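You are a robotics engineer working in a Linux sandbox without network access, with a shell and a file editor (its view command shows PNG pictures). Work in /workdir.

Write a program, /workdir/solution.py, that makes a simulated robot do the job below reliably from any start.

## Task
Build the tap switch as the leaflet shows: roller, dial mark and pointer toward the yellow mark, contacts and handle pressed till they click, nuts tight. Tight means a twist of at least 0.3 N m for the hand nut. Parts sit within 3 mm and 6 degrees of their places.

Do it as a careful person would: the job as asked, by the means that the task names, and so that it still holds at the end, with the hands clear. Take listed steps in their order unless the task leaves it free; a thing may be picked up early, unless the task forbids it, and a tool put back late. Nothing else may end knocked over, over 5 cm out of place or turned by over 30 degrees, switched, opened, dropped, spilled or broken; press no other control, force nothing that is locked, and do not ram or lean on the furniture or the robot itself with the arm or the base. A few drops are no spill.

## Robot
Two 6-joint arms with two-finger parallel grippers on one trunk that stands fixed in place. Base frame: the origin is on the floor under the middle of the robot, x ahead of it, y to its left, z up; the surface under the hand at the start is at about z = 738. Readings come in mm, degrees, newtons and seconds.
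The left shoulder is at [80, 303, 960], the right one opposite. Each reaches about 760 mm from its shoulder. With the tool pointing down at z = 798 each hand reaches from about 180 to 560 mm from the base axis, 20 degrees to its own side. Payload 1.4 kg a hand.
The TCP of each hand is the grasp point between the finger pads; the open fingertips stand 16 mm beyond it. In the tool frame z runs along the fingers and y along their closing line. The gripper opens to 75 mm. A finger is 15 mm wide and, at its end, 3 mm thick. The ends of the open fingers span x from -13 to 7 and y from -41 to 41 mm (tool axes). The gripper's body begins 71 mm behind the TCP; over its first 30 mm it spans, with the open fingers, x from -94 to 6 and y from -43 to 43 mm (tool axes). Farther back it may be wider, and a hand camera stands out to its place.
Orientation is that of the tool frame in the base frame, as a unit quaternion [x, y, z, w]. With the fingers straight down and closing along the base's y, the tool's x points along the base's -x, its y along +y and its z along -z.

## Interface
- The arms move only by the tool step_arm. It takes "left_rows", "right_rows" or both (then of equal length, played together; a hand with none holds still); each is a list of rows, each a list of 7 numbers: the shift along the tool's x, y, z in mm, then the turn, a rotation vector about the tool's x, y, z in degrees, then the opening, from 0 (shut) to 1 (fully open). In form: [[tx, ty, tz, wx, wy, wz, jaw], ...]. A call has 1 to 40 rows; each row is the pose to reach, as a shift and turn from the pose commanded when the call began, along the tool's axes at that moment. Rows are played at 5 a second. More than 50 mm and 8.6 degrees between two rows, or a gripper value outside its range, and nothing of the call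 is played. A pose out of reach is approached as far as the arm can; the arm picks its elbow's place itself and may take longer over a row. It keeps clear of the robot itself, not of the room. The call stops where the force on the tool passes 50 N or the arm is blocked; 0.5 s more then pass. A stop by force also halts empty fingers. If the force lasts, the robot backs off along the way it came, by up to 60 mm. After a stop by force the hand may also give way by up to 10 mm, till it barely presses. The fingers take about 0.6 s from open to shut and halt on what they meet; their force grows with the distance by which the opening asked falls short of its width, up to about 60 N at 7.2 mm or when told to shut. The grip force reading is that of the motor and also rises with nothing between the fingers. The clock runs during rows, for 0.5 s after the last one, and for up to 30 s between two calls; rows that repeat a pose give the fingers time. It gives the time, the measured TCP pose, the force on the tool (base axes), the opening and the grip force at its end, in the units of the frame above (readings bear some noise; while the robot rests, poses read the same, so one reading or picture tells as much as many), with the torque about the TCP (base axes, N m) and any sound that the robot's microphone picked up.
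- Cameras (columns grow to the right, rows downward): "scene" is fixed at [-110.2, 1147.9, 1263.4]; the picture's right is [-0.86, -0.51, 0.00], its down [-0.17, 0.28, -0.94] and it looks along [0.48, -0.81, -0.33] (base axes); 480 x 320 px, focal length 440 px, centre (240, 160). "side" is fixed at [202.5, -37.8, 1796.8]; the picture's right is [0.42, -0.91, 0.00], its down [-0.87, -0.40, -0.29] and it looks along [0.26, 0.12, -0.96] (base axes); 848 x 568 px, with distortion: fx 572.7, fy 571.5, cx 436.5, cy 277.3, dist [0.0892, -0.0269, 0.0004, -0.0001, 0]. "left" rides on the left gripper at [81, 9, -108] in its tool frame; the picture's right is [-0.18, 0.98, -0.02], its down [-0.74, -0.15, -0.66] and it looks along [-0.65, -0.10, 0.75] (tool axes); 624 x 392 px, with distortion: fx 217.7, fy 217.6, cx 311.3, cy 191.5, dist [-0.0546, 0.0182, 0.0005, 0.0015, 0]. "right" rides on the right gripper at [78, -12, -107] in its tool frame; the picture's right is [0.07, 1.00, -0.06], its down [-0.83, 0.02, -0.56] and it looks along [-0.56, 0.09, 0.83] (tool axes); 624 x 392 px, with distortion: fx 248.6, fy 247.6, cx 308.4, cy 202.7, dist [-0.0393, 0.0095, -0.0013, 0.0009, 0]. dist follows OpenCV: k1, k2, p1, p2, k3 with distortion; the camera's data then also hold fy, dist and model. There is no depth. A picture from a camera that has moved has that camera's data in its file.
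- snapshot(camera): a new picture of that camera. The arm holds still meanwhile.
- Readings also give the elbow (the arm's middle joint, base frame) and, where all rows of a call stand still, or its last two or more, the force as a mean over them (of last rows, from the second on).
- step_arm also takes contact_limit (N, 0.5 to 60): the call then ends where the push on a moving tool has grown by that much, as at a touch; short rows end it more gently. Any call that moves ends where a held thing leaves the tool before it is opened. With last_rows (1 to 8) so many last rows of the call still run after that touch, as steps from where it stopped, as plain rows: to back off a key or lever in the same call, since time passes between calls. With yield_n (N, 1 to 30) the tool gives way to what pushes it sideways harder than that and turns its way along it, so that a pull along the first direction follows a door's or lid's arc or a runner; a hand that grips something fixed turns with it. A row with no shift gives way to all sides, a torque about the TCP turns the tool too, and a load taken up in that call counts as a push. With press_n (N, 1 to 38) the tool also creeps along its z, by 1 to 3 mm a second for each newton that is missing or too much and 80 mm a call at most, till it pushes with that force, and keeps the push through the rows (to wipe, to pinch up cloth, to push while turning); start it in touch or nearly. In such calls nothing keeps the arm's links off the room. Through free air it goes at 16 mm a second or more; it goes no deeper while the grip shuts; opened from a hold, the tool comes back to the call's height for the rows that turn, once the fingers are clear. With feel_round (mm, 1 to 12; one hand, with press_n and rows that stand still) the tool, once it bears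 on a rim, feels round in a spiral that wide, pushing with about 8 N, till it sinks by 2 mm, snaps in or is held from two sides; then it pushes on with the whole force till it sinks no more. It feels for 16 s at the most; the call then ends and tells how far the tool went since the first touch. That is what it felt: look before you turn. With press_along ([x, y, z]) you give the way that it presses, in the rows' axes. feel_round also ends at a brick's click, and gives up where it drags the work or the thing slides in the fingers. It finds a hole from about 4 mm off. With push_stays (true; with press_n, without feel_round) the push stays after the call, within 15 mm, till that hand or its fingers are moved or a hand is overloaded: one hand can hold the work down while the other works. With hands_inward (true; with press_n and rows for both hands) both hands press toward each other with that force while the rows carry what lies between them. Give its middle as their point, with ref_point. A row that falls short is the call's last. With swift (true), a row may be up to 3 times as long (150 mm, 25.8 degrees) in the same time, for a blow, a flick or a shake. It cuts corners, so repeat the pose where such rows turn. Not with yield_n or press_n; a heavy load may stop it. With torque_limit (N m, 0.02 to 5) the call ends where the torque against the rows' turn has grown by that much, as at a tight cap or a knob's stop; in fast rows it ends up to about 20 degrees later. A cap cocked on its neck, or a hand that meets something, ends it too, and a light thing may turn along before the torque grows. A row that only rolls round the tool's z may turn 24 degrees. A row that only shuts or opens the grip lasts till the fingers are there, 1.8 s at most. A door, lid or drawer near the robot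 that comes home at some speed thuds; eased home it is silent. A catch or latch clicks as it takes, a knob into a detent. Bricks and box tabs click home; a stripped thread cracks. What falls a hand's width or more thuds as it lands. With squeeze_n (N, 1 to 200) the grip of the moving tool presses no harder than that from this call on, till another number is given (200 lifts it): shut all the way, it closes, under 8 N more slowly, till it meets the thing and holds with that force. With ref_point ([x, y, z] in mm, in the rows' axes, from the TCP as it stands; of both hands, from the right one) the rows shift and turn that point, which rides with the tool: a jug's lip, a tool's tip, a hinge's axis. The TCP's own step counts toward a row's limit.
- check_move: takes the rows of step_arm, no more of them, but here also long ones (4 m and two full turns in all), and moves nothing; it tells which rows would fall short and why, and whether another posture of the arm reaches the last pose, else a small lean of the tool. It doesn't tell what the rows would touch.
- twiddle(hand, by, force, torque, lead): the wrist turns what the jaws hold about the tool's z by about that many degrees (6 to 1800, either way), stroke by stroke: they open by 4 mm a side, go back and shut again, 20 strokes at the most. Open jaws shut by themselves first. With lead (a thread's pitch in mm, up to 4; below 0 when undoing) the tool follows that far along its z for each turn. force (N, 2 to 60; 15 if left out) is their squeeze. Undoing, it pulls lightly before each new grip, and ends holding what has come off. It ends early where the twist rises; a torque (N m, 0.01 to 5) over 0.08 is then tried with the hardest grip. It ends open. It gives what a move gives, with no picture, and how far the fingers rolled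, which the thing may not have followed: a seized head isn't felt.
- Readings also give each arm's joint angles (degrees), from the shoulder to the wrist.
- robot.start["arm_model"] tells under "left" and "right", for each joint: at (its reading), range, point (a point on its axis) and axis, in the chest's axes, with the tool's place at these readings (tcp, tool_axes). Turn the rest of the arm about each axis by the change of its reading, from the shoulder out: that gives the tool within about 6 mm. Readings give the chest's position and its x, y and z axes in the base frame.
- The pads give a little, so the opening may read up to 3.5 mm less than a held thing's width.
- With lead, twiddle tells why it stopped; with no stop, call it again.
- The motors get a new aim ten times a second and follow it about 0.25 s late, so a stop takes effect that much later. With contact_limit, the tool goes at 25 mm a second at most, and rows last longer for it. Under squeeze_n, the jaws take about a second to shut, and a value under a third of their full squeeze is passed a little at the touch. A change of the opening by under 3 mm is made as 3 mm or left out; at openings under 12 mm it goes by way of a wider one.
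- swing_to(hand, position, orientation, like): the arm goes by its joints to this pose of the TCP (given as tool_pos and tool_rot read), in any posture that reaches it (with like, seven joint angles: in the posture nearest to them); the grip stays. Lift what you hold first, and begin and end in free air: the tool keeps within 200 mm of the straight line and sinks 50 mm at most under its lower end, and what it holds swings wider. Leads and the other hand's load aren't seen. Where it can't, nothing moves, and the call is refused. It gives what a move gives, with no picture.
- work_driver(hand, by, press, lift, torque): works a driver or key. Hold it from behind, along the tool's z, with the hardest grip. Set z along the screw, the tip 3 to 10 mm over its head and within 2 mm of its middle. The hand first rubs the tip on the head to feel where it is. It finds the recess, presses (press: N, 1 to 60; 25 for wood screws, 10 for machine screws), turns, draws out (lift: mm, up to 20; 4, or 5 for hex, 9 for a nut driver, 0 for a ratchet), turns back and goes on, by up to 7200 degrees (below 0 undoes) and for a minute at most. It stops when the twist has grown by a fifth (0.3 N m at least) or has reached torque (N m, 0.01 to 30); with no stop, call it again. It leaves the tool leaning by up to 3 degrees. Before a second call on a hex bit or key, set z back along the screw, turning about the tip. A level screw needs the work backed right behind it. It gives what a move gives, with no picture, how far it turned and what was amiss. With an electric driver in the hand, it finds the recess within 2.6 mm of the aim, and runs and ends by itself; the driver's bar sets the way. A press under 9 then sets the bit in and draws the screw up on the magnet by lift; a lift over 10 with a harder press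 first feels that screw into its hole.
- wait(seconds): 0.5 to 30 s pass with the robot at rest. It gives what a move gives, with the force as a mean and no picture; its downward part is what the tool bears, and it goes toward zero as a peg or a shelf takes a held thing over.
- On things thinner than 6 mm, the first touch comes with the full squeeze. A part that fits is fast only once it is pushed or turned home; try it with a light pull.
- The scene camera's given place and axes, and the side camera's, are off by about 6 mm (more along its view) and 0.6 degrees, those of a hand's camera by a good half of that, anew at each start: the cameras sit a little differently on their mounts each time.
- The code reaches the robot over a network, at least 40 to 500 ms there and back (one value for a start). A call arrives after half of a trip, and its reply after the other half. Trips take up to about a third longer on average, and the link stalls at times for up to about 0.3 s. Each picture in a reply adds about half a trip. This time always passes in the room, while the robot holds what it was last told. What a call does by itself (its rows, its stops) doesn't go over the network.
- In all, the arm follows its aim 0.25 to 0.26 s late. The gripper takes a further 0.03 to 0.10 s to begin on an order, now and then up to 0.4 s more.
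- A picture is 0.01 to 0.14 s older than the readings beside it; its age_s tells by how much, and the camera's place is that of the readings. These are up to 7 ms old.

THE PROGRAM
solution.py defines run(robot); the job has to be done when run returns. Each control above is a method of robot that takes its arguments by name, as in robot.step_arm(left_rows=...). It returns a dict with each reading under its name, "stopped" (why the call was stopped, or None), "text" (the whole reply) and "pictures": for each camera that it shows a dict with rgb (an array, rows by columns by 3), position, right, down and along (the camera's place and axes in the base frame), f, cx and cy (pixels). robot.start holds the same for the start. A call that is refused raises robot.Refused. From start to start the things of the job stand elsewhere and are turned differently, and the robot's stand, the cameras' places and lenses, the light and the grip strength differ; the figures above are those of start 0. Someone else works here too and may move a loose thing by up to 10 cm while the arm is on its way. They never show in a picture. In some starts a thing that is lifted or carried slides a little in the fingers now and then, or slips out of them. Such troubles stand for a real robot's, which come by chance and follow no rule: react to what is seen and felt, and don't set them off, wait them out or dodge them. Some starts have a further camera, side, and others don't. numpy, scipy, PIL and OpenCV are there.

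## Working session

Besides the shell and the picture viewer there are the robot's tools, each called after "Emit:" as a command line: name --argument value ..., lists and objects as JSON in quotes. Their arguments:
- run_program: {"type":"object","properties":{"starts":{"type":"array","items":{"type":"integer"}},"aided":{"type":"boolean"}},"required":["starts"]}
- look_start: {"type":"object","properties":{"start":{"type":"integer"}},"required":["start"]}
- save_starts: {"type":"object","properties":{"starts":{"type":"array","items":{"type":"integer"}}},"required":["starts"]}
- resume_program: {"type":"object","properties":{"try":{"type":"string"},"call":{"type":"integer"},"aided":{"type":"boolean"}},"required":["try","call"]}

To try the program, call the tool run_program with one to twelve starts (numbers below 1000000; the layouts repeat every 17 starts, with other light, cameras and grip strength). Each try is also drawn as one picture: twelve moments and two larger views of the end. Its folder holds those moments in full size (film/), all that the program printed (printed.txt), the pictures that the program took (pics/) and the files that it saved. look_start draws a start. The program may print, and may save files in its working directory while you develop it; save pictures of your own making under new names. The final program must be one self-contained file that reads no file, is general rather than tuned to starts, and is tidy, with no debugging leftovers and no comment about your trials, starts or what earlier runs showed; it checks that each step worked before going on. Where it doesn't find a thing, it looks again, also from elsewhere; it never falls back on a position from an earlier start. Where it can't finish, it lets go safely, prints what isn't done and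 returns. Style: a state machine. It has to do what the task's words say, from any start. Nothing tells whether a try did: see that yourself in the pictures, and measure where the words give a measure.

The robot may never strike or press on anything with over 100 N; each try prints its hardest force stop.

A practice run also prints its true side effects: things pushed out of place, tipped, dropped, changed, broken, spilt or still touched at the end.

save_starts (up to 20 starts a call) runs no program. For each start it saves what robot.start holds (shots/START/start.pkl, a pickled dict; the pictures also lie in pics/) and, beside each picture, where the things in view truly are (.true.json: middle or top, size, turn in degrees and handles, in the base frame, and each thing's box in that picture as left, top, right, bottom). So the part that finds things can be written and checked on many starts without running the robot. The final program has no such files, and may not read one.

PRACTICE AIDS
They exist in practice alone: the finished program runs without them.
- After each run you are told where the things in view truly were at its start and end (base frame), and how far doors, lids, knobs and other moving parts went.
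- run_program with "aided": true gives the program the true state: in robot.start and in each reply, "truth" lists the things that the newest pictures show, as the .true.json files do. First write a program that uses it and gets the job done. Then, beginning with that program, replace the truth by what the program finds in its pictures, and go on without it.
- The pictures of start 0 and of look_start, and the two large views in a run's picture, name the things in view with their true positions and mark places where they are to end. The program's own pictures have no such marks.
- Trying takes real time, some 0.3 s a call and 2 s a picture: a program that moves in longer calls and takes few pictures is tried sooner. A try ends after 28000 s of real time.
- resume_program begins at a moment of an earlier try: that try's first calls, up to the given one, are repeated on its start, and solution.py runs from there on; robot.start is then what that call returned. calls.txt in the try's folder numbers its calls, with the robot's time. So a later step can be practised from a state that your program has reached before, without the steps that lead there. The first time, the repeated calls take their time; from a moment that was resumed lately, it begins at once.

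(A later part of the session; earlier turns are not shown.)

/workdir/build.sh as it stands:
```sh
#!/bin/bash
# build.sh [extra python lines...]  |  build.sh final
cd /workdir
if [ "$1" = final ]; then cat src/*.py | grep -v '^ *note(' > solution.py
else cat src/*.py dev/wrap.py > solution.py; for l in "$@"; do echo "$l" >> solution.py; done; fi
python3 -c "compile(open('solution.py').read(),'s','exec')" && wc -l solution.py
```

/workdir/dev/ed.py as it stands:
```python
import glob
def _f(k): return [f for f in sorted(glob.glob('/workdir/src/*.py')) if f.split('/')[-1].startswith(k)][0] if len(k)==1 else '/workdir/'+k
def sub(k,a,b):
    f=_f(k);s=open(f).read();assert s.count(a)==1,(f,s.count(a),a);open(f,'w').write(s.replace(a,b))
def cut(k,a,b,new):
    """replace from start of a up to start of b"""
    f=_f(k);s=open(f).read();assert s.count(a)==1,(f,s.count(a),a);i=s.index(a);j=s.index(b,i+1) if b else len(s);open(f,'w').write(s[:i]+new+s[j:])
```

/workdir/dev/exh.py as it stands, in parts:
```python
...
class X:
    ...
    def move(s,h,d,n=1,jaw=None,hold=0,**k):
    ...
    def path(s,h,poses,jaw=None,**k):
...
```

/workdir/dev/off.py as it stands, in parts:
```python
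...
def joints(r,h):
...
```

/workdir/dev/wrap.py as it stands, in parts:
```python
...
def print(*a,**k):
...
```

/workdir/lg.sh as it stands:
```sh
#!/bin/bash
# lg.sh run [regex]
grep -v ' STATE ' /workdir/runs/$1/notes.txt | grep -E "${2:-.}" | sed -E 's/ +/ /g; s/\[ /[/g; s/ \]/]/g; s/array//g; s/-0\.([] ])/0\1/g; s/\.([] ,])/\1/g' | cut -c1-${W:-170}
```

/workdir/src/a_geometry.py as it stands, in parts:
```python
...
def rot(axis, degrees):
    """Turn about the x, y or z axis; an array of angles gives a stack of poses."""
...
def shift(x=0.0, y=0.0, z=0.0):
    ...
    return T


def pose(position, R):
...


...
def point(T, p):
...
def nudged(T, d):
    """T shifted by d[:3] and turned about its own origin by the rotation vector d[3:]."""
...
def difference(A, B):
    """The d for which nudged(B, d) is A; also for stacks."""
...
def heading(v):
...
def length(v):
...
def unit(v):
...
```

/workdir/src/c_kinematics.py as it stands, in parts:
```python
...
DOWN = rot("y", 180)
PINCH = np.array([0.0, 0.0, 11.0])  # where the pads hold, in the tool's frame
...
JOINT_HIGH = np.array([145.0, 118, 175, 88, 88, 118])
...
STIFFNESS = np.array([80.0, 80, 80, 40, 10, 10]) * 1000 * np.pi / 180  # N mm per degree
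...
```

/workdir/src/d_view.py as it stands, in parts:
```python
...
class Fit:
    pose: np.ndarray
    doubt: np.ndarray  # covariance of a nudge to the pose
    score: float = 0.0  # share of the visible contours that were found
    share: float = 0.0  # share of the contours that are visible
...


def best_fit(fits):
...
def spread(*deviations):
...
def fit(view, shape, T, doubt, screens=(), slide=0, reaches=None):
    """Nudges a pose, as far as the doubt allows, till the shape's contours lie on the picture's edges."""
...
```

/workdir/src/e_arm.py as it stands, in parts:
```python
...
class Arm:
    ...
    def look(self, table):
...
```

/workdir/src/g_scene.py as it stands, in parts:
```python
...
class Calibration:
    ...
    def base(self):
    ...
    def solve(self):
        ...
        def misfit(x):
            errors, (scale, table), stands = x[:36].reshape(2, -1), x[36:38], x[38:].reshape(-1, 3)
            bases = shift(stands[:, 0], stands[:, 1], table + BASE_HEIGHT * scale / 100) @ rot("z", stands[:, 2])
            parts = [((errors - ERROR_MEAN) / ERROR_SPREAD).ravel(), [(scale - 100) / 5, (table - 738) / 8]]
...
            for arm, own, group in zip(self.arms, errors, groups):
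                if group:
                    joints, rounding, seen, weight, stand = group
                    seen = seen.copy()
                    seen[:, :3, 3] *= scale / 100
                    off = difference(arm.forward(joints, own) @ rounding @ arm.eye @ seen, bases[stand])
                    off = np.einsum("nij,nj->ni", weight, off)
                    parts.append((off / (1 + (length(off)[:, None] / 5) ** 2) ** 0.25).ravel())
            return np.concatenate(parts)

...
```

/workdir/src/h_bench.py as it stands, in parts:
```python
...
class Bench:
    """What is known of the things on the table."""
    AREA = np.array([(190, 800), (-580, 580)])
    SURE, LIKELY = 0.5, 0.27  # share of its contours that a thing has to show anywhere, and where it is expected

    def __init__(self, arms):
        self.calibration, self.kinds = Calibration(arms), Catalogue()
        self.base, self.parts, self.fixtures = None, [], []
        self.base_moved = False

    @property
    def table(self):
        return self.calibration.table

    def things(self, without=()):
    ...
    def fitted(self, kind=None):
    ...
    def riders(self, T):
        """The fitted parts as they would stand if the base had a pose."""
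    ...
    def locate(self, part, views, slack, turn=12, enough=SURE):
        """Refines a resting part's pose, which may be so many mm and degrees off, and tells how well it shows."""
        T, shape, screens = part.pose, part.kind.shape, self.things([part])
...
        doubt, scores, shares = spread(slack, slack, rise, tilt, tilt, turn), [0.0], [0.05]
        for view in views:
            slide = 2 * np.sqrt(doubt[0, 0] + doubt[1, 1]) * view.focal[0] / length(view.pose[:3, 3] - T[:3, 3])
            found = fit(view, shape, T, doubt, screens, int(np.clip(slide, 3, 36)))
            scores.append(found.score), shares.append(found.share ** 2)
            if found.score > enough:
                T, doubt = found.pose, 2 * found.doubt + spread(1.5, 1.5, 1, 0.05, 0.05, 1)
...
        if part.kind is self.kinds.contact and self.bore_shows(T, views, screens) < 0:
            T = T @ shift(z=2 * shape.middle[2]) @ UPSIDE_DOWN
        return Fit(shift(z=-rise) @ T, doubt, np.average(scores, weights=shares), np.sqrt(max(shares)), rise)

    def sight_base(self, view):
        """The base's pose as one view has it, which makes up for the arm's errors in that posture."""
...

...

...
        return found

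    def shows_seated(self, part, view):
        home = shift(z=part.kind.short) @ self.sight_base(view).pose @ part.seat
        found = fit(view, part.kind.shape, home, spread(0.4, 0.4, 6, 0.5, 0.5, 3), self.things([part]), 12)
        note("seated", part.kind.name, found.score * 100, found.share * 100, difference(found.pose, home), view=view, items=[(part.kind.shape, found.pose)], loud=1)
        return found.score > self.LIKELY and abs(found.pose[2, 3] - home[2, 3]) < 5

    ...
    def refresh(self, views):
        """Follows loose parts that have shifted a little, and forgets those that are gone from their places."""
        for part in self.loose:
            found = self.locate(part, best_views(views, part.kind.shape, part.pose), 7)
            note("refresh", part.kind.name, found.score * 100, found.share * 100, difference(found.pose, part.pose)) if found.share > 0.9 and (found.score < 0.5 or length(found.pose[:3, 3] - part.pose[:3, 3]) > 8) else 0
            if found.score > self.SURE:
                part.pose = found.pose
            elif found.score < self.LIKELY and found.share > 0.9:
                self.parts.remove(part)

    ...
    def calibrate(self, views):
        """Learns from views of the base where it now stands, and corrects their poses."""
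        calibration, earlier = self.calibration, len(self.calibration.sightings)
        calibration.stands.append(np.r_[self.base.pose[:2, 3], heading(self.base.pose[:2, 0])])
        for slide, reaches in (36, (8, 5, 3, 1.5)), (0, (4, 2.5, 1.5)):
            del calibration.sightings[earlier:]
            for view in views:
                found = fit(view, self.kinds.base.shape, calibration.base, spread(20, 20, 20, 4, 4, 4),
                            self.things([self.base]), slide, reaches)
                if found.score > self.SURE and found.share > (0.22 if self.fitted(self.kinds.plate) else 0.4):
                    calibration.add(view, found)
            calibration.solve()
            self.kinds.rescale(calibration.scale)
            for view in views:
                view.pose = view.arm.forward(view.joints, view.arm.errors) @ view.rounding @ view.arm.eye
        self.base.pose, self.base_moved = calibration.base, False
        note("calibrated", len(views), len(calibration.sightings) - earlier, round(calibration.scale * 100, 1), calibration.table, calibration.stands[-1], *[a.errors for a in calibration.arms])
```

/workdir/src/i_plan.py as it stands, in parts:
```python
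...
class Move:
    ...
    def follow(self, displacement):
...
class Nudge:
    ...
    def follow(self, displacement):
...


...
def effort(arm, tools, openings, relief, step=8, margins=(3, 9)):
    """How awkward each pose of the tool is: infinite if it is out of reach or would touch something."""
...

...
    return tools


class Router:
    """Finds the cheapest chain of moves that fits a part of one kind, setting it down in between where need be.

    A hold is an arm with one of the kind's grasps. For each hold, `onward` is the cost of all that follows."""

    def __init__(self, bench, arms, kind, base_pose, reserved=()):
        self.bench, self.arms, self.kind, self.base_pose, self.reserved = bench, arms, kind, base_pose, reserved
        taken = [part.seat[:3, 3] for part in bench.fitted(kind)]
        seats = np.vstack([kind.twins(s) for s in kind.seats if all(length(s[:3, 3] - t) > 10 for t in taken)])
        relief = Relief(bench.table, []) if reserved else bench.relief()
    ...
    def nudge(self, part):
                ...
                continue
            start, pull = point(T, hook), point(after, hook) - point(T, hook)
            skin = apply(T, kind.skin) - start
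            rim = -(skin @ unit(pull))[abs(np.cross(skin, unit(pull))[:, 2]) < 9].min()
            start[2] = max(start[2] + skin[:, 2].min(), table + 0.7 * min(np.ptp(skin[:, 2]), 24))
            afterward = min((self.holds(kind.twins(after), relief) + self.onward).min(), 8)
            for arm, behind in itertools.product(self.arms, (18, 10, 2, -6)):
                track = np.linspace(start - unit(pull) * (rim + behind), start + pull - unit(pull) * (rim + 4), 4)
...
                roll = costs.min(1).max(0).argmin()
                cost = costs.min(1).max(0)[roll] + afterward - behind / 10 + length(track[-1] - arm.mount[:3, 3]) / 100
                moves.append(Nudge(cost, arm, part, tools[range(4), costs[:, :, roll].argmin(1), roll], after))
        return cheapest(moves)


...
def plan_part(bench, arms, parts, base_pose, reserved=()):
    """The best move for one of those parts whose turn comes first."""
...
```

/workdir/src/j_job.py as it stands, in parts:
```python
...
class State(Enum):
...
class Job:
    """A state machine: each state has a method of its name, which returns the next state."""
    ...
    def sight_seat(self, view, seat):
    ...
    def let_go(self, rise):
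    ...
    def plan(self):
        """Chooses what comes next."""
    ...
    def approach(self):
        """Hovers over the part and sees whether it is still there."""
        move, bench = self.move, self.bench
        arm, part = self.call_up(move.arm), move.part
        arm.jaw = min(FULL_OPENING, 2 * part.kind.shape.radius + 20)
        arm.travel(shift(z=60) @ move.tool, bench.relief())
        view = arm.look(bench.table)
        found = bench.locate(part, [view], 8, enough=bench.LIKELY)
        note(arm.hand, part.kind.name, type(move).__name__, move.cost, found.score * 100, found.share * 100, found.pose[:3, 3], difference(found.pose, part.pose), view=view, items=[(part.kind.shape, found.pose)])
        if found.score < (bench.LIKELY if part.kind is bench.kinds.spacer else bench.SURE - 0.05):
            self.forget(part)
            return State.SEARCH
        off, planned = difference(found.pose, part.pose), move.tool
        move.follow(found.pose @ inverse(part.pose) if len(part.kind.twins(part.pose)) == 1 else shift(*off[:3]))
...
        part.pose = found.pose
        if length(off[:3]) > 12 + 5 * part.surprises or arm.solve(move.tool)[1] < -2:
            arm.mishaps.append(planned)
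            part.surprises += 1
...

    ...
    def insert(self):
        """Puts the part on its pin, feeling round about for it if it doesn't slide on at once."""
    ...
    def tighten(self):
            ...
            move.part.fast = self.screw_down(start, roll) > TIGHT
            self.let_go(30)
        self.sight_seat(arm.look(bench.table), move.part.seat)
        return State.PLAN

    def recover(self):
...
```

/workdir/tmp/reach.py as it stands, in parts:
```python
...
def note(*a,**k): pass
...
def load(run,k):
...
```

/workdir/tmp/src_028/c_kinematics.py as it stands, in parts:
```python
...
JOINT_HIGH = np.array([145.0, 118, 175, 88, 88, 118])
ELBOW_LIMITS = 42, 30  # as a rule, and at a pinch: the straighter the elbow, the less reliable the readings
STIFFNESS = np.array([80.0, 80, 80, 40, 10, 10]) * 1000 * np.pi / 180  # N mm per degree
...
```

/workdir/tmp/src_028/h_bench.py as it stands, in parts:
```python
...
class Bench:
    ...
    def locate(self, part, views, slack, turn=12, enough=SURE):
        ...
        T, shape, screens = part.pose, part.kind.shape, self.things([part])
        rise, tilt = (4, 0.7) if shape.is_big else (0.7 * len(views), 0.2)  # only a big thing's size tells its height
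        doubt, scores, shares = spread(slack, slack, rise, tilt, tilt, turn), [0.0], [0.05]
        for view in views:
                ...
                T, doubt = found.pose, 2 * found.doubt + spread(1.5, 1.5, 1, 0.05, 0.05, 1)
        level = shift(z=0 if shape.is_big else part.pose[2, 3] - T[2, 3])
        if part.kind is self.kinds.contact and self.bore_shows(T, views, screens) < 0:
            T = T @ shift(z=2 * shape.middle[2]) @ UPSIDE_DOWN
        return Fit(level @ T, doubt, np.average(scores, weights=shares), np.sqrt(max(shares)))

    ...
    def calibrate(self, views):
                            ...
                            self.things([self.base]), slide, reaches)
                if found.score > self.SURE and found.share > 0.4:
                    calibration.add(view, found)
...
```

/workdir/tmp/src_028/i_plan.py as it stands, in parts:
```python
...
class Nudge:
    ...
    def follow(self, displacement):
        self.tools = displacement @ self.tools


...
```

```bash
cd /workdir && grep -n "surprises" src/*.py | head -3 && python3 - <<'E'
import sys
sys.path.insert(0,'dev')
from ed import *
# far views
sub('d','''    share: float = 0.0  # share of the contours that are visible
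''','''    share: float = 0.0  # share of the contours that are visible
    rise: float = 0.0  # how far above its resting place the thing seems to be
''')
sub('h','''        rise, tilt = (4, 0.7) if shape.is_big else (0.7 * len(views), 0.2)  # only a big thing's size tells its height
''','''        # The height is told from the size only for a big thing, or where the arm is so stretched that it sags.
        sagging = len(views) == 1 and views[0].joints[2] < 55
        rise, tilt = (4, 0.7) if shape.is_big else (7, 0.7) if sagging else (0.7 * len(views), 0.2)
''')
sub('h','''        level = shift(z=0 if shape.is_big else part.pose[2, 3] - T[2, 3])
''','''        rise = 0 if shape.is_big else T[2, 3] - part.pose[2, 3]
''')
sub('h','''Fit(level @ T, doubt, np.average(scores, weights=shares), np.sqrt(max(shares)))''','''Fit(shift(z=-rise) @ T, doubt, np.average(scores, weights=shares), np.sqrt(max(shares)), rise)''')
sub('j','''        part.pose = found.pose
        if length(off[:3]) > 12 + 5''','''        move.follow(shift(z=0.6 * max(found.rise, 0)))
        part.pose = found.pose
        if length(off[:3]) > 12 + 5''')
# nudges at the end of the reach
sub('c','''ELBOW_LIMITS = 42, 30  # as a rule, and at a pinch: the straighter the elbow, the less reliable the readings''','''ELBOW_LIMITS = 42, 30, 22  # tried in turn: the straighter the elbow, the less reliable the readings''')
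sub('i','''class Router:
''','''def drawn_in(arm, tools):
    """Once the arm may stretch fully, tool poses that are a little too far are drawn in till it reaches them."""
    tools, inward = tools.copy(), unit((arm.mount - tools)[..., :3, 3] * (1, 1, 0))
    for _ in range(15 * (arm.elbow_limit == ELBOW_LIMITS[-1])):
        tools[..., :3, 3] += 2 * inward * (arm.solve(tools)[1] < 2.5)[..., None]
    return tools


class Router:
''')
sub('i','''        self.tools = displacement @ self.tools
''','''        self.tools = drawn_in(self.arm, displacement @ self.tools)
''')
cut('i','                turns = rot("y", -np.r_[10:40:10','                roll = costs.min(1)','''                turns = rot("y", -np.r_[10:40:10, 41.5:60:3][:, None]) @ DOWN @ rot("z", [-90, 0, 90]) @ shift(*-PINCH)
                wanted = (shift(*track.T) @ rot("z", heading(track - arm.mount[:3, 3])))[:, None, None] @ turns
                tools = drawn_in(arm, wanted)
                costs = effort(arm, tools, 0, relief, 12) + length((tools - wanted)[..., :3, 3]) / 3
                costs += np.maximum(-tools[..., :3, 0] @ unit(pull), 0)  # the fingers' slanted edge pushes outward
''')
# the base's pose
sub('g','''            for arm, own, group in zip(self.arms, errors, groups):
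''','''            parts.append((stands - self.stands).ravel() / 200)
            for arm, own, group in zip(self.arms, errors, groups):
''')
sub('h','''found.score > self.SURE and found.share > 0.4:''','''found.score > self.SURE and found.share > (0.22 if self.fitted(self.kinds.plate) else 0.4):''')
cut('h','    def sight_base(self, view):','    def shows_seated','''    def sight_base(self, view):
        """The base's pose as one view has it, which makes up for the arm's errors in that posture."""
        shape, T = self.kinds.base.shape, self.base.pose
        others = self.things([self.base, *self.fitted()])

        def fit_from(guess, slide):
            return fit(view, shape, guess, spread(4, 4, 3, 0.5, 0.5, 2), others + self.riders(guess), slide)

        found = fit_from(T, 12)
        if found.score < 0.68:
            found = best_fit([found, *(fit_from(fit_from(T @ turn, 24).pose, 0) for turn in rot("z", range(-15, 16, 5)))])
        off = difference(found.pose, T)
        if found.score > 0.68 and (length(off[:2]) > 5 or abs(off[5]) > 2):  # it has slid
            self.base.pose = nudged(T, off * (1, 1, 0, 0, 0, 1))
        return found

''')
sub('j','''            self.let_go(30)
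        return State.PLAN
''','''            self.let_go(30)
        self.sight_seat(arm.look(bench.table), move.part.seat)
        return State.PLAN
''')
E
cat > tmp/far2.py <<'E'
import sys,time;sys.path.insert(0,'tmp')
from reach import *
for k in (313,321):
  job=load('034_start85',k);t=time.time()
  s=job.plan();m=job.move
  print(s,job.arms[0].elbow_limit,type(m).__name__,m.cost,round(time.time()-t,1))
  if isinstance(m,Nudge): print(point(m.part.pose,m.part.kind.shape.middle),point(m.tools,PINCH)[[0,-1]].ravel(),m.tools[0,:3,2],m.tools[0,:3,0])
E
python3 tmp/far2.py; grep -h " base [0-9]" runs/02[89]_*/notes.txt | awk '{print int($4/5)*5}' | sort -n | uniq -c | tr '\n' ' '
```

```text
src/h_bench.py:10:    surprises: int = 0  # how often in a row a hand has seen it away from where it was thought to lie
src/j_job.py:346:        if length(off[:3]) > 12 + 5 * part.surprises or arm.solve(move.tool)[1] < -2:
src/j_job.py:348:            part.surprises += 1
State.APPROACH 22 Nudge 11.37958588008359 3.3
[ 783.5 -179.1  744.3] [ 786.7 -183.9  748.9  734.4 -150.7  748.9] [ 0.8  0.1 -0.6] [-0.2  1.  -0. ]
State.APPROACH 22 Nudge 17.679797233524326 3.1
[ 790.1 -175.7  744.3] [ 780.3 -152.1  748.9  790.1 -239.1  748.9] [ 0.8  0.2 -0.6] [ 0.2 -1.  -0. ]
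      1 65      10 70      35 75      96 80     106 85      15 90 
```

```bash
cd /workdir && python3 - <<'E'
import sys
sys.path.insert(0,'dev')
from ed import *
sub('h','''    SURE, LIKELY = 0.5, 0.27  # share of its contours that a thing has to show anywhere, and where it is expected
''','''    SURE, LIKELY = 0.5, 0.27  # share of its contours that a thing has to show anywhere, and where it is expected
    EXACT = 0.68  # share of its contours that the base shows if its pose is just right
''')
cut('h','        if found.score < 0.68:','            self.base.pose = nudged','''        if found.score < self.EXACT:
            turns = rot("z", range(-15, 16, 5))
            found = best_fit([found, *(fit_from(fit_from(guess, 24).pose, 0) for guess in T @ turns)])
        off = difference(found.pose, T)
        if found.score > self.EXACT and (length(off[:2]) > 5 or abs(off[5]) > 2):  # it has slid
''')
E
cat > dev/faronly.py <<'E'
def plan_next(bench,arms):
    if not hasattr(bench,'far'):
        p=max((p for p in bench.loose if p.kind is not bench.kinds.plate),key=lambda p:np.hypot(p.pose[0,3]-60,abs(p.pose[1,3])-300));bench.far=p.kind,p.pose[:3,3]
    p=min((p for p in bench.loose if p.kind is bench.far[0]),key=lambda p:length(p.pose[:3,3]-bench.far[1]));bench.far=p.kind,p.pose[:3,3]
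    return plan_part(bench,arms,[p],shift(325,0,bench.table+28),[(bench.kinds.base.shape,bench.base.pose)])
def _end(s): note('GOT IT');raise SystemExit
Job.insert=Job.set_down=_end
E
./build.sh "STOP=lambda job: job.patience<75" "$(cat dev/faronly.py)"
```

```text
1972 solution.py
```

Emit:
run_program --starts '[85,17,102,119,25,59,76]'

```text
start 85: the program ran to its end; ended at 241 s after 92 calls; force stops 0; side effects: ts contact3 is still touched; picture: runs/035_start85/film.png
truly, at the start (base frame, mm): tap switch base middle [348.0, 56.0, 788.0], turned -5.0 degrees; rotor middle [444.0, 317.0, 774.0], turned 35.0 degrees; spacer middle [474.0, 206.0, 762.0], turned 33.0 degrees; spacer middle [651.0, 394.0, 762.0], turned -96.0 degrees; dial plate middle [620.0, -209.0, 757.0], turned -87.0 degrees; fixed contact middle [512.0, 30.0, 746.0], turned -24.0 degrees; fixed contact middle [593.0, 98.0, 746.0], turned 93.0 degrees; fixed contact middle [496.0, 265.0, 746.0], turned 99.0 degrees; fixed contact middle [761.0, -179.0, 746.0], turned 177.0 degrees; fixed contact middle [378.0, 303.0, 746.0], turned -84.0 degrees; fixed contact middle [445.0, 252.0, 746.0], turned 118.0 degrees; hand nut middle [316.0, -211.0, 748.0], turned -130.0 degrees; hand nut middle [478.0, 472.0, 748.0], turned 45.0 degrees; pointer handle middle [410.0, -286.0, 751.0], turned -3.0 degrees
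truly, at the end (base frame, mm): tap switch base middle [348.0, 56.0, 788.0], turned -5.0 degrees; rotor middle [444.0, 317.0, 774.0], turned 35.0 degrees; spacer middle [474.0, 206.0, 762.0], turned 33.0 degrees; spacer middle [651.0, 394.0, 762.0], turned -96.0 degrees; dial plate middle [620.0, -209.0, 757.0], turned -87.0 degrees; fixed contact middle [512.0, 30.0, 746.0], turned -24.0 degrees; fixed contact middle [593.0, 98.0, 746.0], turned 93.0 degrees; fixed contact middle [496.0, 265.0, 746.0], turned 99.0 degrees; fixed contact middle [672.0, -109.0, 746.0], turned -92.0 degrees; fixed contact middle [378.0, 303.0, 746.0], turned -84.0 degrees; fixed contact middle [445.0, 252.0, 746.0], turned 118.0 degrees; hand nut middle [316.0, -211.0, 748.0], turned -130.0 degrees; hand nut middle [478.0, 472.0, 748.0], turned 45.0 degrees; pointer handle middle [410.0, -286.0, 751.0], turned -3.0 degrees; leaflet middle [762.0, 135.0, 879.0], turned -96.0 degrees

start 17: the program ran to its end; ended at 190 s after 80 calls; force stops 0; side effects: ts contact3 is still touched; picture: runs/035_start17/film.png
truly, at the start (base frame, mm): tap switch base middle [348.0, 56.0, 788.0], turned -5.0 degrees; rotor middle [444.0, 317.0, 774.0], turned 35.0 degrees; spacer middle [474.0, 206.0, 762.0], turned 33.0 degrees; spacer middle [651.0, 394.0, 762.0], turned -96.0 degrees; dial plate middle [620.0, -209.0, 757.0], turned -87.0 degrees; fixed contact middle [512.0, 30.0, 746.0], turned -24.0 degrees; fixed contact middle [593.0, 98.0, 746.0], turned 93.0 degrees; fixed contact middle [496.0, 265.0, 746.0], turned 99.0 degrees; fixed contact middle [761.0, -179.0, 746.0], turned 177.0 degrees; fixed contact middle [378.0, 303.0, 746.0], turned -84.0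 degrees; fixed contact middle [445.0, 252.0, 746.0], turned 118.0 degrees; hand nut middle [316.0, -211.0, 748.0], turned -130.0 degrees; hand nut middle [478.0, 472.0, 748.0], turned 45.0 degrees; pointer handle middle [410.0, -286.0, 751.0], turned -3.0 degrees
truly, at the end (base frame, mm): tap switch base middle [348.0, 56.0, 788.0], turned -5.0 degrees; rotor middle [444.0, 317.0, 774.0], turned 35.0 degrees; spacer middle [474.0, 206.0, 762.0], turned 33.0 degrees; spacer middle [651.0, 394.0, 762.0], turned -96.0 degrees; dial plate middle [620.0, -209.0, 757.0], turned -87.0 degrees; fixed contact middle [512.0, 30.0, 746.0], turned -24.0 degrees; fixed contact middle [593.0, 98.0, 746.0], turned 93.0 degrees; fixed contact middle [496.0, 265.0, 746.0], turned 99.0 degrees; fixed contact middle [652.0, -89.0, 746.0], turned 37.0 degrees; fixed contact middle [378.0, 303.0, 746.0], turned -84.0 degrees; fixed contact middle [445.0, 252.0, 746.0], turned 118.0 degrees; hand nut middle [316.0, -211.0, 748.0], turned -130.0 degrees; hand nut middle [478.0, 472.0, 748.0], turned 45.0 degrees; pointer handle middle [410.0, -286.0, 751.0], turned -3.0 degrees; leaflet middle [781.0, 135.0, 879.0], turned -93.0 degrees

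start 102: the program ran to its end; ended at 208 s after 90 calls; force stops 0; side effects: ts contact3 is still touched; picture: runs/035_start102/film.png
truly, at the start (base frame, mm): tap switch base middle [348.0, 56.0, 788.0], turned -5.0 degrees; rotor middle [444.0, 317.0, 774.0], turned 35.0 degrees; spacer middle [474.0, 206.0, 762.0], turned 33.0 degrees; spacer middle [651.0, 394.0, 762.0], turned -96.0 degrees; dial plate middle [620.0, -209.0, 757.0], turned -87.0 degrees; fixed contact middle [512.0, 30.0, 746.0], turned -24.0 degrees; fixed contact middle [593.0, 98.0, 746.0], turned 93.0 degrees; fixed contact middle [496.0, 265.0, 746.0], turned 99.0 degrees; fixed contact middle [761.0, -179.0, 746.0], turned 177.0 degrees; fixed contact middle [378.0, 303.0, 746.0], turned -84.0 degrees; fixed contact middle [445.0, 252.0, 746.0], turned 118.0 degrees; hand nut middle [316.0, -211.0, 748.0], turned -130.0 degrees; hand nut middle [478.0, 472.0, 748.0], turned 45.0 degrees; pointer handle middle [410.0, -286.0, 751.0], turned -3.0 degrees
truly, at the end (base frame, mm): tap switch base middle [348.0, 56.0, 788.0], turned -5.0 degrees; rotor middle [444.0, 317.0, 774.0], turned 35.0 degrees; spacer middle [474.0, 206.0, 762.0], turned 33.0 degrees; spacer middle [651.0, 394.0, 762.0], turned -96.0 degrees; dial plate middle [620.0, -209.0, 757.0], turned -87.0 degrees; fixed contact middle [512.0, 30.0, 746.0], turned -24.0 degrees; fixed contact middle [593.0, 98.0, 746.0], turned 93.0 degrees; fixed contact middle [496.0, 265.0, 746.0], turned 99.0 degrees; fixed contact middle [658.0, -106.0, 746.0], turned 121.0 degrees; fixed contact middle [378.0, 303.0, 746.0], turned -84.0 degrees; fixed contact middle [445.0, 252.0, 746.0], turned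 118.0 degrees; hand nut middle [316.0, -211.0, 748.0], turned -130.0 degrees; hand nut middle [478.0, 472.0, 748.0], turned 45.0 degrees; pointer handle middle [410.0, -286.0, 751.0], turned -3.0 degrees; leaflet middle [781.0, 104.0, 879.0], turned -90.0 degrees

start 119: the program ran to its end; ended at 265 s after 110 calls; force stops 0; side effects: ts contact3 is still touched; picture: runs/035_start119/film.png
truly, at the start (base frame, mm): tap switch base middle [348.0, 56.0, 788.0], turned -5.0 degrees; rotor middle [444.0, 317.0, 774.0], turned 35.0 degrees; spacer middle [474.0, 206.0, 762.0], turned 33.0 degrees; spacer middle [651.0, 394.0, 762.0], turned -96.0 degrees; dial plate middle [620.0, -209.0, 757.0], turned -87.0 degrees; fixed contact middle [512.0, 30.0, 746.0], turned -24.0 degrees; fixed contact middle [593.0, 98.0, 746.0], turned 93.0 degrees; fixed contact middle [496.0, 265.0, 746.0], turned 99.0 degrees; fixed contact middle [761.0, -179.0, 746.0], turned 177.0 degrees; fixed contact middle [378.0, 303.0, 746.0], turned -84.0 degrees; fixed contact middle [445.0, 252.0, 746.0], turned 118.0 degrees; hand nut middle [316.0, -211.0, 748.0], turned -130.0 degrees; hand nut middle [478.0, 472.0, 748.0], turned 45.0 degrees; pointer handle middle [410.0, -286.0, 751.0], turned -3.0 degrees
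truly, at the end (base frame, mm): tap switch base middle [348.0, 56.0, 788.0], turned -5.0 degrees; rotor middle [444.0, 317.0, 774.0], turned 35.0 degrees; spacer middle [474.0, 206.0, 762.0], turned 33.0 degrees; spacer middle [651.0, 394.0, 762.0], turned -96.0 degrees; dial plate middle [620.0, -209.0, 757.0], turned -87.0 degrees; fixed contact middle [512.0, 30.0, 746.0], turned -24.0 degrees; fixed contact middle [593.0, 98.0, 746.0], turned 93.0 degrees; fixed contact middle [496.0, 265.0, 746.0], turned 99.0 degrees; fixed contact middle [650.0, -31.0, 746.0], turned -71.0 degrees; fixed contact middle [378.0, 303.0, 746.0], turned -84.0 degrees; fixed contact middle [445.0, 252.0, 746.0], turned 118.0 degrees; hand nut middle [316.0, -211.0, 748.0], turned -130.0 degrees; hand nut middle [478.0, 472.0, 748.0], turned 45.0 degrees; pointer handle middle [410.0, -286.0, 751.0], turned -3.0 degrees; leaflet middle [798.0, 127.0, 879.0], turned -88.0 degrees

start 25: the program ran to its end; ended at 552 s after 247 calls; force stops 0; side effects: none; picture: runs/035_start25/film.png
truly, at the start (base frame, mm): tap switch base middle [551.0, 75.0, 782.0], turned -74.0 degrees; rotor middle [443.0, 299.0, 771.0], turned 127.0 degrees; spacer middle [351.0, 31.0, 760.0], turned 36.0 degrees; spacer middle [508.0, 510.0, 760.0], turned -125.0 degrees; dial plate middle [604.0, -147.0, 757.0], turned -104.0 degrees; fixed contact middle [455.0, 467.0, 746.0], turned 36.0 degrees; fixed contact middle [461.0, -69.0, 746.0], turned 106.0 degrees; fixed contact middle [385.0, 174.0, 746.0], turned -174.0 degrees; fixed contact middle [439.0, 376.0, 746.0], turned -55.0 degrees; fixed contact middle [383.0, -204.0, 746.0], turned 93.0 degrees; fixed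 contact middle [596.0, 290.0, 746.0], turned 75.0 degrees; hand nut middle [466.0, 405.0, 748.0], turned 178.0 degrees; hand nut middle [511.0, 401.0, 748.0], turned -95.0 degrees; pointer handle middle [744.0, -101.0, 751.0], turned -152.0 degrees
truly, at the end (base frame, mm): tap switch base middle [551.0, 75.0, 782.0], turned -74.0 degrees; rotor middle [443.0, 299.0, 771.0], turned 127.0 degrees; spacer middle [351.0, 31.0, 760.0], turned 36.0 degrees; spacer middle [508.0, 510.0, 760.0], turned -125.0 degrees; dial plate middle [604.0, -147.0, 757.0], turned -104.0 degrees; fixed contact middle [455.0, 467.0, 746.0], turned 36.0 degrees; fixed contact middle [461.0, -69.0, 746.0], turned 106.0 degrees; fixed contact middle [385.0, 174.0, 746.0], turned -174.0 degrees; fixed contact middle [439.0, 376.0, 746.0], turned -55.0 degrees; fixed contact middle [383.0, -204.0, 746.0], turned 93.0 degrees; fixed contact middle [596.0, 290.0, 746.0], turned 75.0 degrees; hand nut middle [466.0, 405.0, 748.0], turned 178.0 degrees; hand nut middle [511.0, 401.0, 748.0], turned -95.0 degrees; pointer handle middle [749.0, 15.0, 752.0], turned 9.0 degrees

start 59: the program ran to its end; ended at 1068 s after 419 calls; force stops 0; side effects: none; picture: runs/035_start59/film.png
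truly, at the start (base frame, mm): tap switch base middle [551.0, 75.0, 782.0], turned -74.0 degrees; rotor middle [443.0, 299.0, 771.0], turned 127.0 degrees; spacer middle [351.0, 31.0, 760.0], turned 36.0 degrees; spacer middle [508.0, 510.0, 760.0], turned -125.0 degrees; dial plate middle [604.0, -147.0, 757.0], turned -104.0 degrees; fixed contact middle [455.0, 467.0, 746.0], turned 36.0 degrees; fixed contact middle [461.0, -69.0, 746.0], turned 106.0 degrees; fixed contact middle [385.0, 174.0, 746.0], turned -174.0 degrees; fixed contact middle [439.0, 376.0, 746.0], turned -55.0 degrees; fixed contact middle [383.0, -204.0, 746.0], turned 93.0 degrees; fixed contact middle [596.0, 290.0, 746.0], turned 75.0 degrees; hand nut middle [466.0, 405.0, 748.0], turned 178.0 degrees; hand nut middle [511.0, 401.0, 748.0], turned -95.0 degrees; pointer handle middle [744.0, -101.0, 751.0], turned -152.0 degrees; leaflet middle [761.0, 214.0, 863.0], turned -88.0 degrees
truly, at the end (base frame, mm): tap switch base middle [551.0, 74.0, 782.0], turned -74.0 degrees; rotor middle [443.0, 299.0, 771.0], turned 127.0 degrees; spacer middle [351.0, 31.0, 760.0], turned 36.0 degrees; spacer middle [508.0, 510.0, 760.0], turned -125.0 degrees; dial plate middle [604.0, -147.0, 757.0], turned -104.0 degrees; fixed contact middle [455.0, 467.0, 746.0], turned 36.0 degrees; fixed contact middle [461.0, -69.0, 746.0], turned 106.0 degrees; fixed contact middle [385.0, 174.0, 746.0], turned -174.0 degrees; fixed contact middle [439.0, 376.0, 746.0], turned -55.0 degrees; fixed contact middle [383.0, -204.0, 746.0], turned 93.0 degrees; fixed contact middle [596.0, 290.0, 746.0], turned 75.0 degrees; hand nut middle [466.0, 405.0, 748.0], turned 178.0 degrees; hand nut middle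 [511.0, 401.0, 748.0], turned -95.0 degrees; pointer handle middle [781.0, -47.0, 751.0], turned 39.0 degrees; leaflet middle [824.0, 224.0, 863.0], turned -84.0 degrees

start 76: the program ran to its end; ended at 1149 s after 420 calls; force stops 0; side effects: none; picture: runs/035_start76/film.png
truly, at the start (base frame, mm): tap switch base middle [551.0, 75.0, 782.0], turned -74.0 degrees; rotor middle [443.0, 299.0, 771.0], turned 127.0 degrees; spacer middle [351.0, 31.0, 760.0], turned 36.0 degrees; spacer middle [508.0, 510.0, 760.0], turned -125.0 degrees; dial plate middle [604.0, -147.0, 757.0], turned -104.0 degrees; fixed contact middle [455.0, 467.0, 746.0], turned 36.0 degrees; fixed contact middle [461.0, -69.0, 746.0], turned 106.0 degrees; fixed contact middle [385.0, 174.0, 746.0], turned -174.0 degrees; fixed contact middle [439.0, 376.0, 746.0], turned -55.0 degrees; fixed contact middle [383.0, -204.0, 746.0], turned 93.0 degrees; fixed contact middle [596.0, 290.0, 746.0], turned 75.0 degrees; hand nut middle [466.0, 405.0, 748.0], turned 178.0 degrees; hand nut middle [511.0, 401.0, 748.0], turned -95.0 degrees; pointer handle middle [744.0, -101.0, 751.0], turned -152.0 degrees
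truly, at the end (base frame, mm): tap switch base middle [551.0, 75.0, 782.0], turned -74.0 degrees; rotor middle [443.0, 299.0, 771.0], turned 127.0 degrees; spacer middle [351.0, 31.0, 760.0], turned 36.0 degrees; spacer middle [508.0, 510.0, 760.0], turned -125.0 degrees; dial plate middle [604.0, -147.0, 757.0], turned -104.0 degrees; fixed contact middle [455.0, 467.0, 746.0], turned 36.0 degrees; fixed contact middle [461.0, -69.0, 746.0], turned 106.0 degrees; fixed contact middle [385.0, 174.0, 746.0], turned -174.0 degrees; fixed contact middle [439.0, 376.0, 746.0], turned -55.0 degrees; fixed contact middle [383.0, -204.0, 746.0], turned 93.0 degrees; fixed contact middle [596.0, 290.0, 746.0], turned 75.0 degrees; hand nut middle [466.0, 405.0, 748.0], turned 178.0 degrees; hand nut middle [511.0, 401.0, 748.0], turned -95.0 degrees; pointer handle middle [782.0, -66.0, 751.0], turned -158.0 degrees; leaflet middle [761.0, 214.0, 863.0], turned -88.0 degrees
```

```bash
cd /workdir && for r in runs/035_*; do r=${r#runs/}; echo "== $r"; W=200 ./lg.sh $r 'Nudge|Move|GOT|PRINT|inspected' | sed -E 's/^[0-9]+ [0-9]+s //; s/(right|left) (contact|handle) //; s/\[ov[0-9]+\]//; s/(\[[-0-9.]+ [-0-9.]+) [^]]*\]/\1]/g' | cut -c1-70 | tr '\n' ';'; echo; done
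```

```text
== 035_start102
Nudge 9.9 83.6 100.0 [785.8 -178.1] [-5.3 1.6] ;Nudge 9.6 89.1 100.0 [736.2 -148.6] [-1 2.4] ;Nudge 7.6 87.0 100.0 [733 -143.7] [-2.6 0.1] ;Nudge 11.0 73.4 100.0 [667.3 -149.4] [-1 -0.3] ;Move 2.9 78.1 60.8 [688.7 -100.7] [2.1 2.7] ;GOT IT;
== 035_start119
Nudge 10.9 82.0 100.0 [786 -180.1] [-6.6 0.1] ;Nudge 10.4 86.7 100.0 [784 -177.9] [-3.1 1.4] ;Nudge 7.2 85.5 100.0 [738.3 -163.5] [-2 0.1] ;Nudge 7.7 16.8 100.0 [717.9 -106] [0 0] ;Nudge 6.7 83.1 100.0 [715.4 -142.5] [-1.2 -2.2] ;Nudge 8.4 83.2 100.0 [707.1 -121] [-3.3 0.5] ;Nudge 8.2 87.7 100.0 [675.9 -58] [0.5 -1.8] ;Move 4.7 80.5 100.0 [651.6 -36.7] [-0.5 0] ;GOT IT;
== 035_start17
Nudge 10.1 89.6 100.0 [786.2 -177.8] [2 1.1] ;Nudge 9.2 86.3 100.0 [777 -177.4] [-0.1 2.7] ;Nudge 6.7 89.1 100.0 [715.4 -142.9] [0 0.5] ;Move 3.6 85.5 66.7 [673.8 -99.2] [-1.2 1.5] ;GOT IT;
== 035_start25
Nudge 14.0 90.6 100.0 [743.4 -100] [1.3 -1.2] ;Nudge 14.1 88.2 88.4 [749.7 -72.7] [0.6 1.5] ;Nudge 16.5 88.9 100.0 [756.3 -46.6] [-3 -1.4] ;Nudge 19.1 88.5 93.3 [758.1 -24] [-0.4 1.5] ;Nudge 20.6 87.6 87.5 [754.4 -6.1] [-2.9 0.2] ;Nudge 21.2 87.7 80.7 [755.6 -5.6] [-4.6 3.9] ;Nudge 20.6 86.8 91.3 [756.1 -6.4] [-1.1 0.8] ;Nudge 21.2 85.8 86.0 [755.5 1] [-1.9 3.5] ;Nudge 19.1 24.3 100.0 [754.2 14.3] [0 0] ;Nudge 17.8 88.9 100.0 [764.3 -47.6] [2.5 -1.6] ;
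== 035_start59
Nudge 14.0 89.2 100.0 [743.4 -99.4] [0.5 -0.4] ;Nudge 14.2 89.2 100.0 [750.9 -74.2] [-2.4 -1.1] ;Nudge 16.4 86.4 100.0 [758.7 -47.8] [-0.5 0.9] ;Nudge 19.8 88.4 100.0 [761.3 -25.2] [0.2 -1.2] ;Nudge 19.9 86.4 100.0 [754.3 -5.9] [-0.6 -0.2] ;Nudge 15.8 29.0 100.0 [735.2 31] [-8.2 18.5] ;Nudge 19.0 73.1 100.0 [754 -23.6] [-3.2 -3] ;Nudge 15.0 85.6 100.0 [750.6 12] [4.3 -13.7] ;Nudge 18.3 44.4 100.0 [750.9 9] [0.3 -3] ;Nudge 19.2 84.6 100.0 [750.9 11] [-2.3 -0.8] ;Nudge 14.6 85.8 100.0 [733.2 -40.6] [-1.4 -1.9] ;Nudge 14.4 82.7 100.0 [730.6 -1.6] [0.2 -1.2] ;Nudge 14.5 83.3 100.0 [720.4 34.1] [-5.8 -0.5] ;Nudge 15.7 88.3 91.2 [708.2 1.7] [-0.2 -3.9] ;Nudge 17.7 88.8 100.0 [750.3 -14.7] [-0.6 1.2] ;Nudge 15.7 86.9 100.0 [745.7 20.2] [-1.3 0.4] ;Nudge 17.4 77.3 55.2 [746.6 -17.5] [-2.4 -4.4] ;Nudge 17.2 87.7 100.0 [765.5 -61.9] [0.1 -0.8] ;Nudge 23.6 82.9 78.2 [779.1 -46.7] [-1 -2.9] ;Nudge 24.4 84.6 77.1 [782.2 -49.4] [-1 -3.7] ;Nudge 23.6 83.2 79.0 [781.4 -47.9] [0.4 -1.8] ;Nudge 25.6 85.5 80.7 [784.3 -49.6] [-2.9 -0.8] ;Nudge 25.0 85.2 79.7 [783.7 -48.6] [-1.5 -2.5] ;Nudge 24.3 88.4 80.5 [784.1 -49.4] [1 -2.9] ;Nudge 24.9 83.0 81.7 [784 -49.5] [-0.6 -0.9] ;Nudge 25.0 88.2 79.8 [784 -49.5] [-2.2 -0.2] ;Nudge 23.6 87.4 80.5 [783.6 -48.5] [2.1 0.7] ;Nudge 24.9 83.5 80.5 [783.5 -48.4] [-0.8 -1.2] ;Nudge 24.9 84.4 80.0 [784 -49.4] [-1.2 -1.5] ;Nudge 24.2 85.5 80.5 [783.8 -48.9] [1.4 -2.5] ;Nudge 25.1 86.7 81.5 [784.3 -49.9] [-2.3 -0.7] ;Nudge 24.9 83.4 79.8 [783.9 -49.1] [-0.1 -1.6] ;Nudge 24.9 82.5 79.8 [784.4 -50.2] [-0.9 -2.1] ;Nudge 24.3 85.3 79.8 [784.1 -48.7] [1.1 -3.1] ;Nudge 24.3 86.4 80.5 [784 -49.2] [0.2 -1.1] ;Nudge 24.9 88.2 79.7 [784 -50.7] [-0.4 -3.8] ;Nudge 25.1 86.0 78.8 [783.9 -49.2] [-1.5 -3.4] ;Nudge 24.3 86.4 80.5 [783.3 -47.7] [-0.2 0.2] ;Nudge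 24.9 83.4 79.8 [784.1 -50.2] [-0.2 -2.1] ;Nudge 24.4 84.7 80.8 [783.9 -49.2] [-0.4 -0.2] ;Nudge 24.4 86.1 79.0 [784 -49] [0.5 -2.1] ;Nudge 23.6 83.3 79.8 [783.7 -48.9] [2 0.4] ;Nudge 24.3 85.4 80.5 [784 -49.1] [1 -2.3] ;Nudge 24.2 84.7 80.8 [783.9 -47.9] [1.3 0.4] ;Nudge 24.2 82.6 80.0 [784.2 -49.1] [1.1 -0.2] ;Nudge 25.0 86.1 78.8 [784 -49] [-1.1 -2.9] ;
== 035_start76
Nudge 14.1 91.8 100.0 [743.1 -100.2] [-0.3 -3.5] ;Nudge 14.1 88.7 100.0 [750.4 -73.8] [0.4 -0.3] ;Nudge 18.1 73.4 46.5 [759.3 -47.3] [-1.1 -4.7] ;Nudge 22.5 90.4 100.0 [779.3 -66] [-3 -2.1] ;Nudge 22.0 88.8 100.0 [779.6 -66.9] [-2.2 -3.4] ;Nudge 21.4 89.6 100.0 [779.2 -65.6] [-1.4 0.2] ;Nudge 22.7 88.8 100.0 [780.2 -64.9] [-3.8 -1.1] ;Nudge 22.5 89.7 100.0 [780.6 -65.1] [-2.2 -0.2] ;Nudge 21.9 88.2 100.0 [779.8 -64.4] [-1.5 -1.4] ;Nudge 21.8 89.6 100.0 [780 -64] [-0.4 -0.5] ;Nudge 22.6 90.4 100.0 [781.1 -65.4] [-2.1 -2.5] ;Nudge 22.6 89.6 100.0 [782.6 -66] [0 -4.3] ;Nudge 22.5 89.6 100.0 [781.1 -63.1] [-1.6 0.9] ;Nudge 22.5 91.2 100.0 [781.5 -64.9] [-1.5 -1.1] ;Nudge 23.2 90.4 100.0 [781.8 -65] [-3.4 -2.3] ;Nudge 22.5 89.6 100.0 [782.1 -66] [-1.2 -1.4] ;Nudge 22.7 90.4 100.0 [781.3 -64.7] [-3.1 -0.6] ;Nudge 23.2 88.0 100.0 [781.8 -65.6] [-3 -3.3] ;Nudge 22.6 91.2 100.0 [781.6 -64.6] [-2 0] ;Nudge 22.5 90.4 100.0 [781.5 -64.6] [-1.1 -0.6] ;Nudge 22.0 87.3 100.0 [781.3 -63.2] [-0.5 -0.1] ;Nudge 21.9 90.4 100.0 [782.1 -65.8] [0.9 -1.7] ;Nudge 21.9 89.6 100.0 [781 -63.5] [-0.1 0.1] ;Nudge 23.2 88.9 100.0 [782 -65.8] [-3.1 -2.8] ;Nudge 22.5 91.9 100.0 [781.8 -65.6] [-0.8 -1.7] ;Nudge 22.5 90.4 100.0 [781.5 -64.4] [-1.1 -0.9] ;Nudge 22.6 91.2 100.0 [781 -63.3] [-1.9 -0.9] ;Nudge 21.9 90.4 100.0 [781.3 -63.3] [-0.4 0.3] ;Nudge 22.5 89.6 100.0 [781.3 -63.5] [-0.9 -1.2] ;Nudge 22.7 90.4 100.0 [781 -63.7] [-2.4 -1.6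] ;Nudge 23.2 90.3 100.0 [781 -62.9] [-3.1 -0.2] ;Nudge 22.5 91.2 100.0 [781.3 -64.5] [-1.6 -1.3] ;Nudge 22.5 88.9 100.0 [781.3 -64.2] [-1 -0.8] ;Nudge 23.2 90.4 100.0 [781.5 -64.4] [-3.2 -0.5] ;Nudge 22.5 90.4 100.0 [781.1 -63.2] [-1.3 0.5] ;Nudge 22.0 89.6 100.0 [781.3 -64.9] [-0.9 -0.6] ;Nudge 22.0 90.4 100.0 [781.8 -66] [-0.1 -2.3] ;Nudge 21.9 89.5 100.0 [781.8 -65.6] [0.8 -2.8] ;Nudge 21.8 91.2 100.0 [781.3 -64.2] [0.5 -0.2] ;Nudge 23.2 90.3 100.0 [782.8 -65.2] [-2 -1.6] ;Nudge 23.3 90.4 100.0 [782.3 -63.8] [-3.8 -0.2] ;Nudge 22.0 89.7 100.0 [782.1 -64.2] [-0.2 -0.2] ;Nudge 22.6 91.2 100.0 [782.1 -63.3] [-1.3 -0.7] ;Nudge 22.0 91.2 100.0 [782 -63] [-0.1 1.1] ;Nudge 22.6 88.8 100.0 [783 -64.9] [-1 -0.9] ;Nudge 23.3 91.2 100.0 [781.7 -62.6] [-3.5 -0.1] ;
== 035_start85
Nudge 10.2 77.0 100.0 [782.8 -176.2] [-0.4 3.1] ;Nudge 14.1 77.9 100.0 [784.8 -171.5] [2.8 4.7] ;Nudge 18.1 82.1 100.0 [781 -144.5] [6.8 0.8] ;Nudge 10.7 81.1 100.0 [780.3 -144.7] [-0.7 -0.2] ;Nudge 9.5 77.8 100.0 [755 -145] [3.2 2.3] ;Move 1.7 82.8 81.4 [703.3 -112.7] [4.7 -1.7] ;GOT IT;
```

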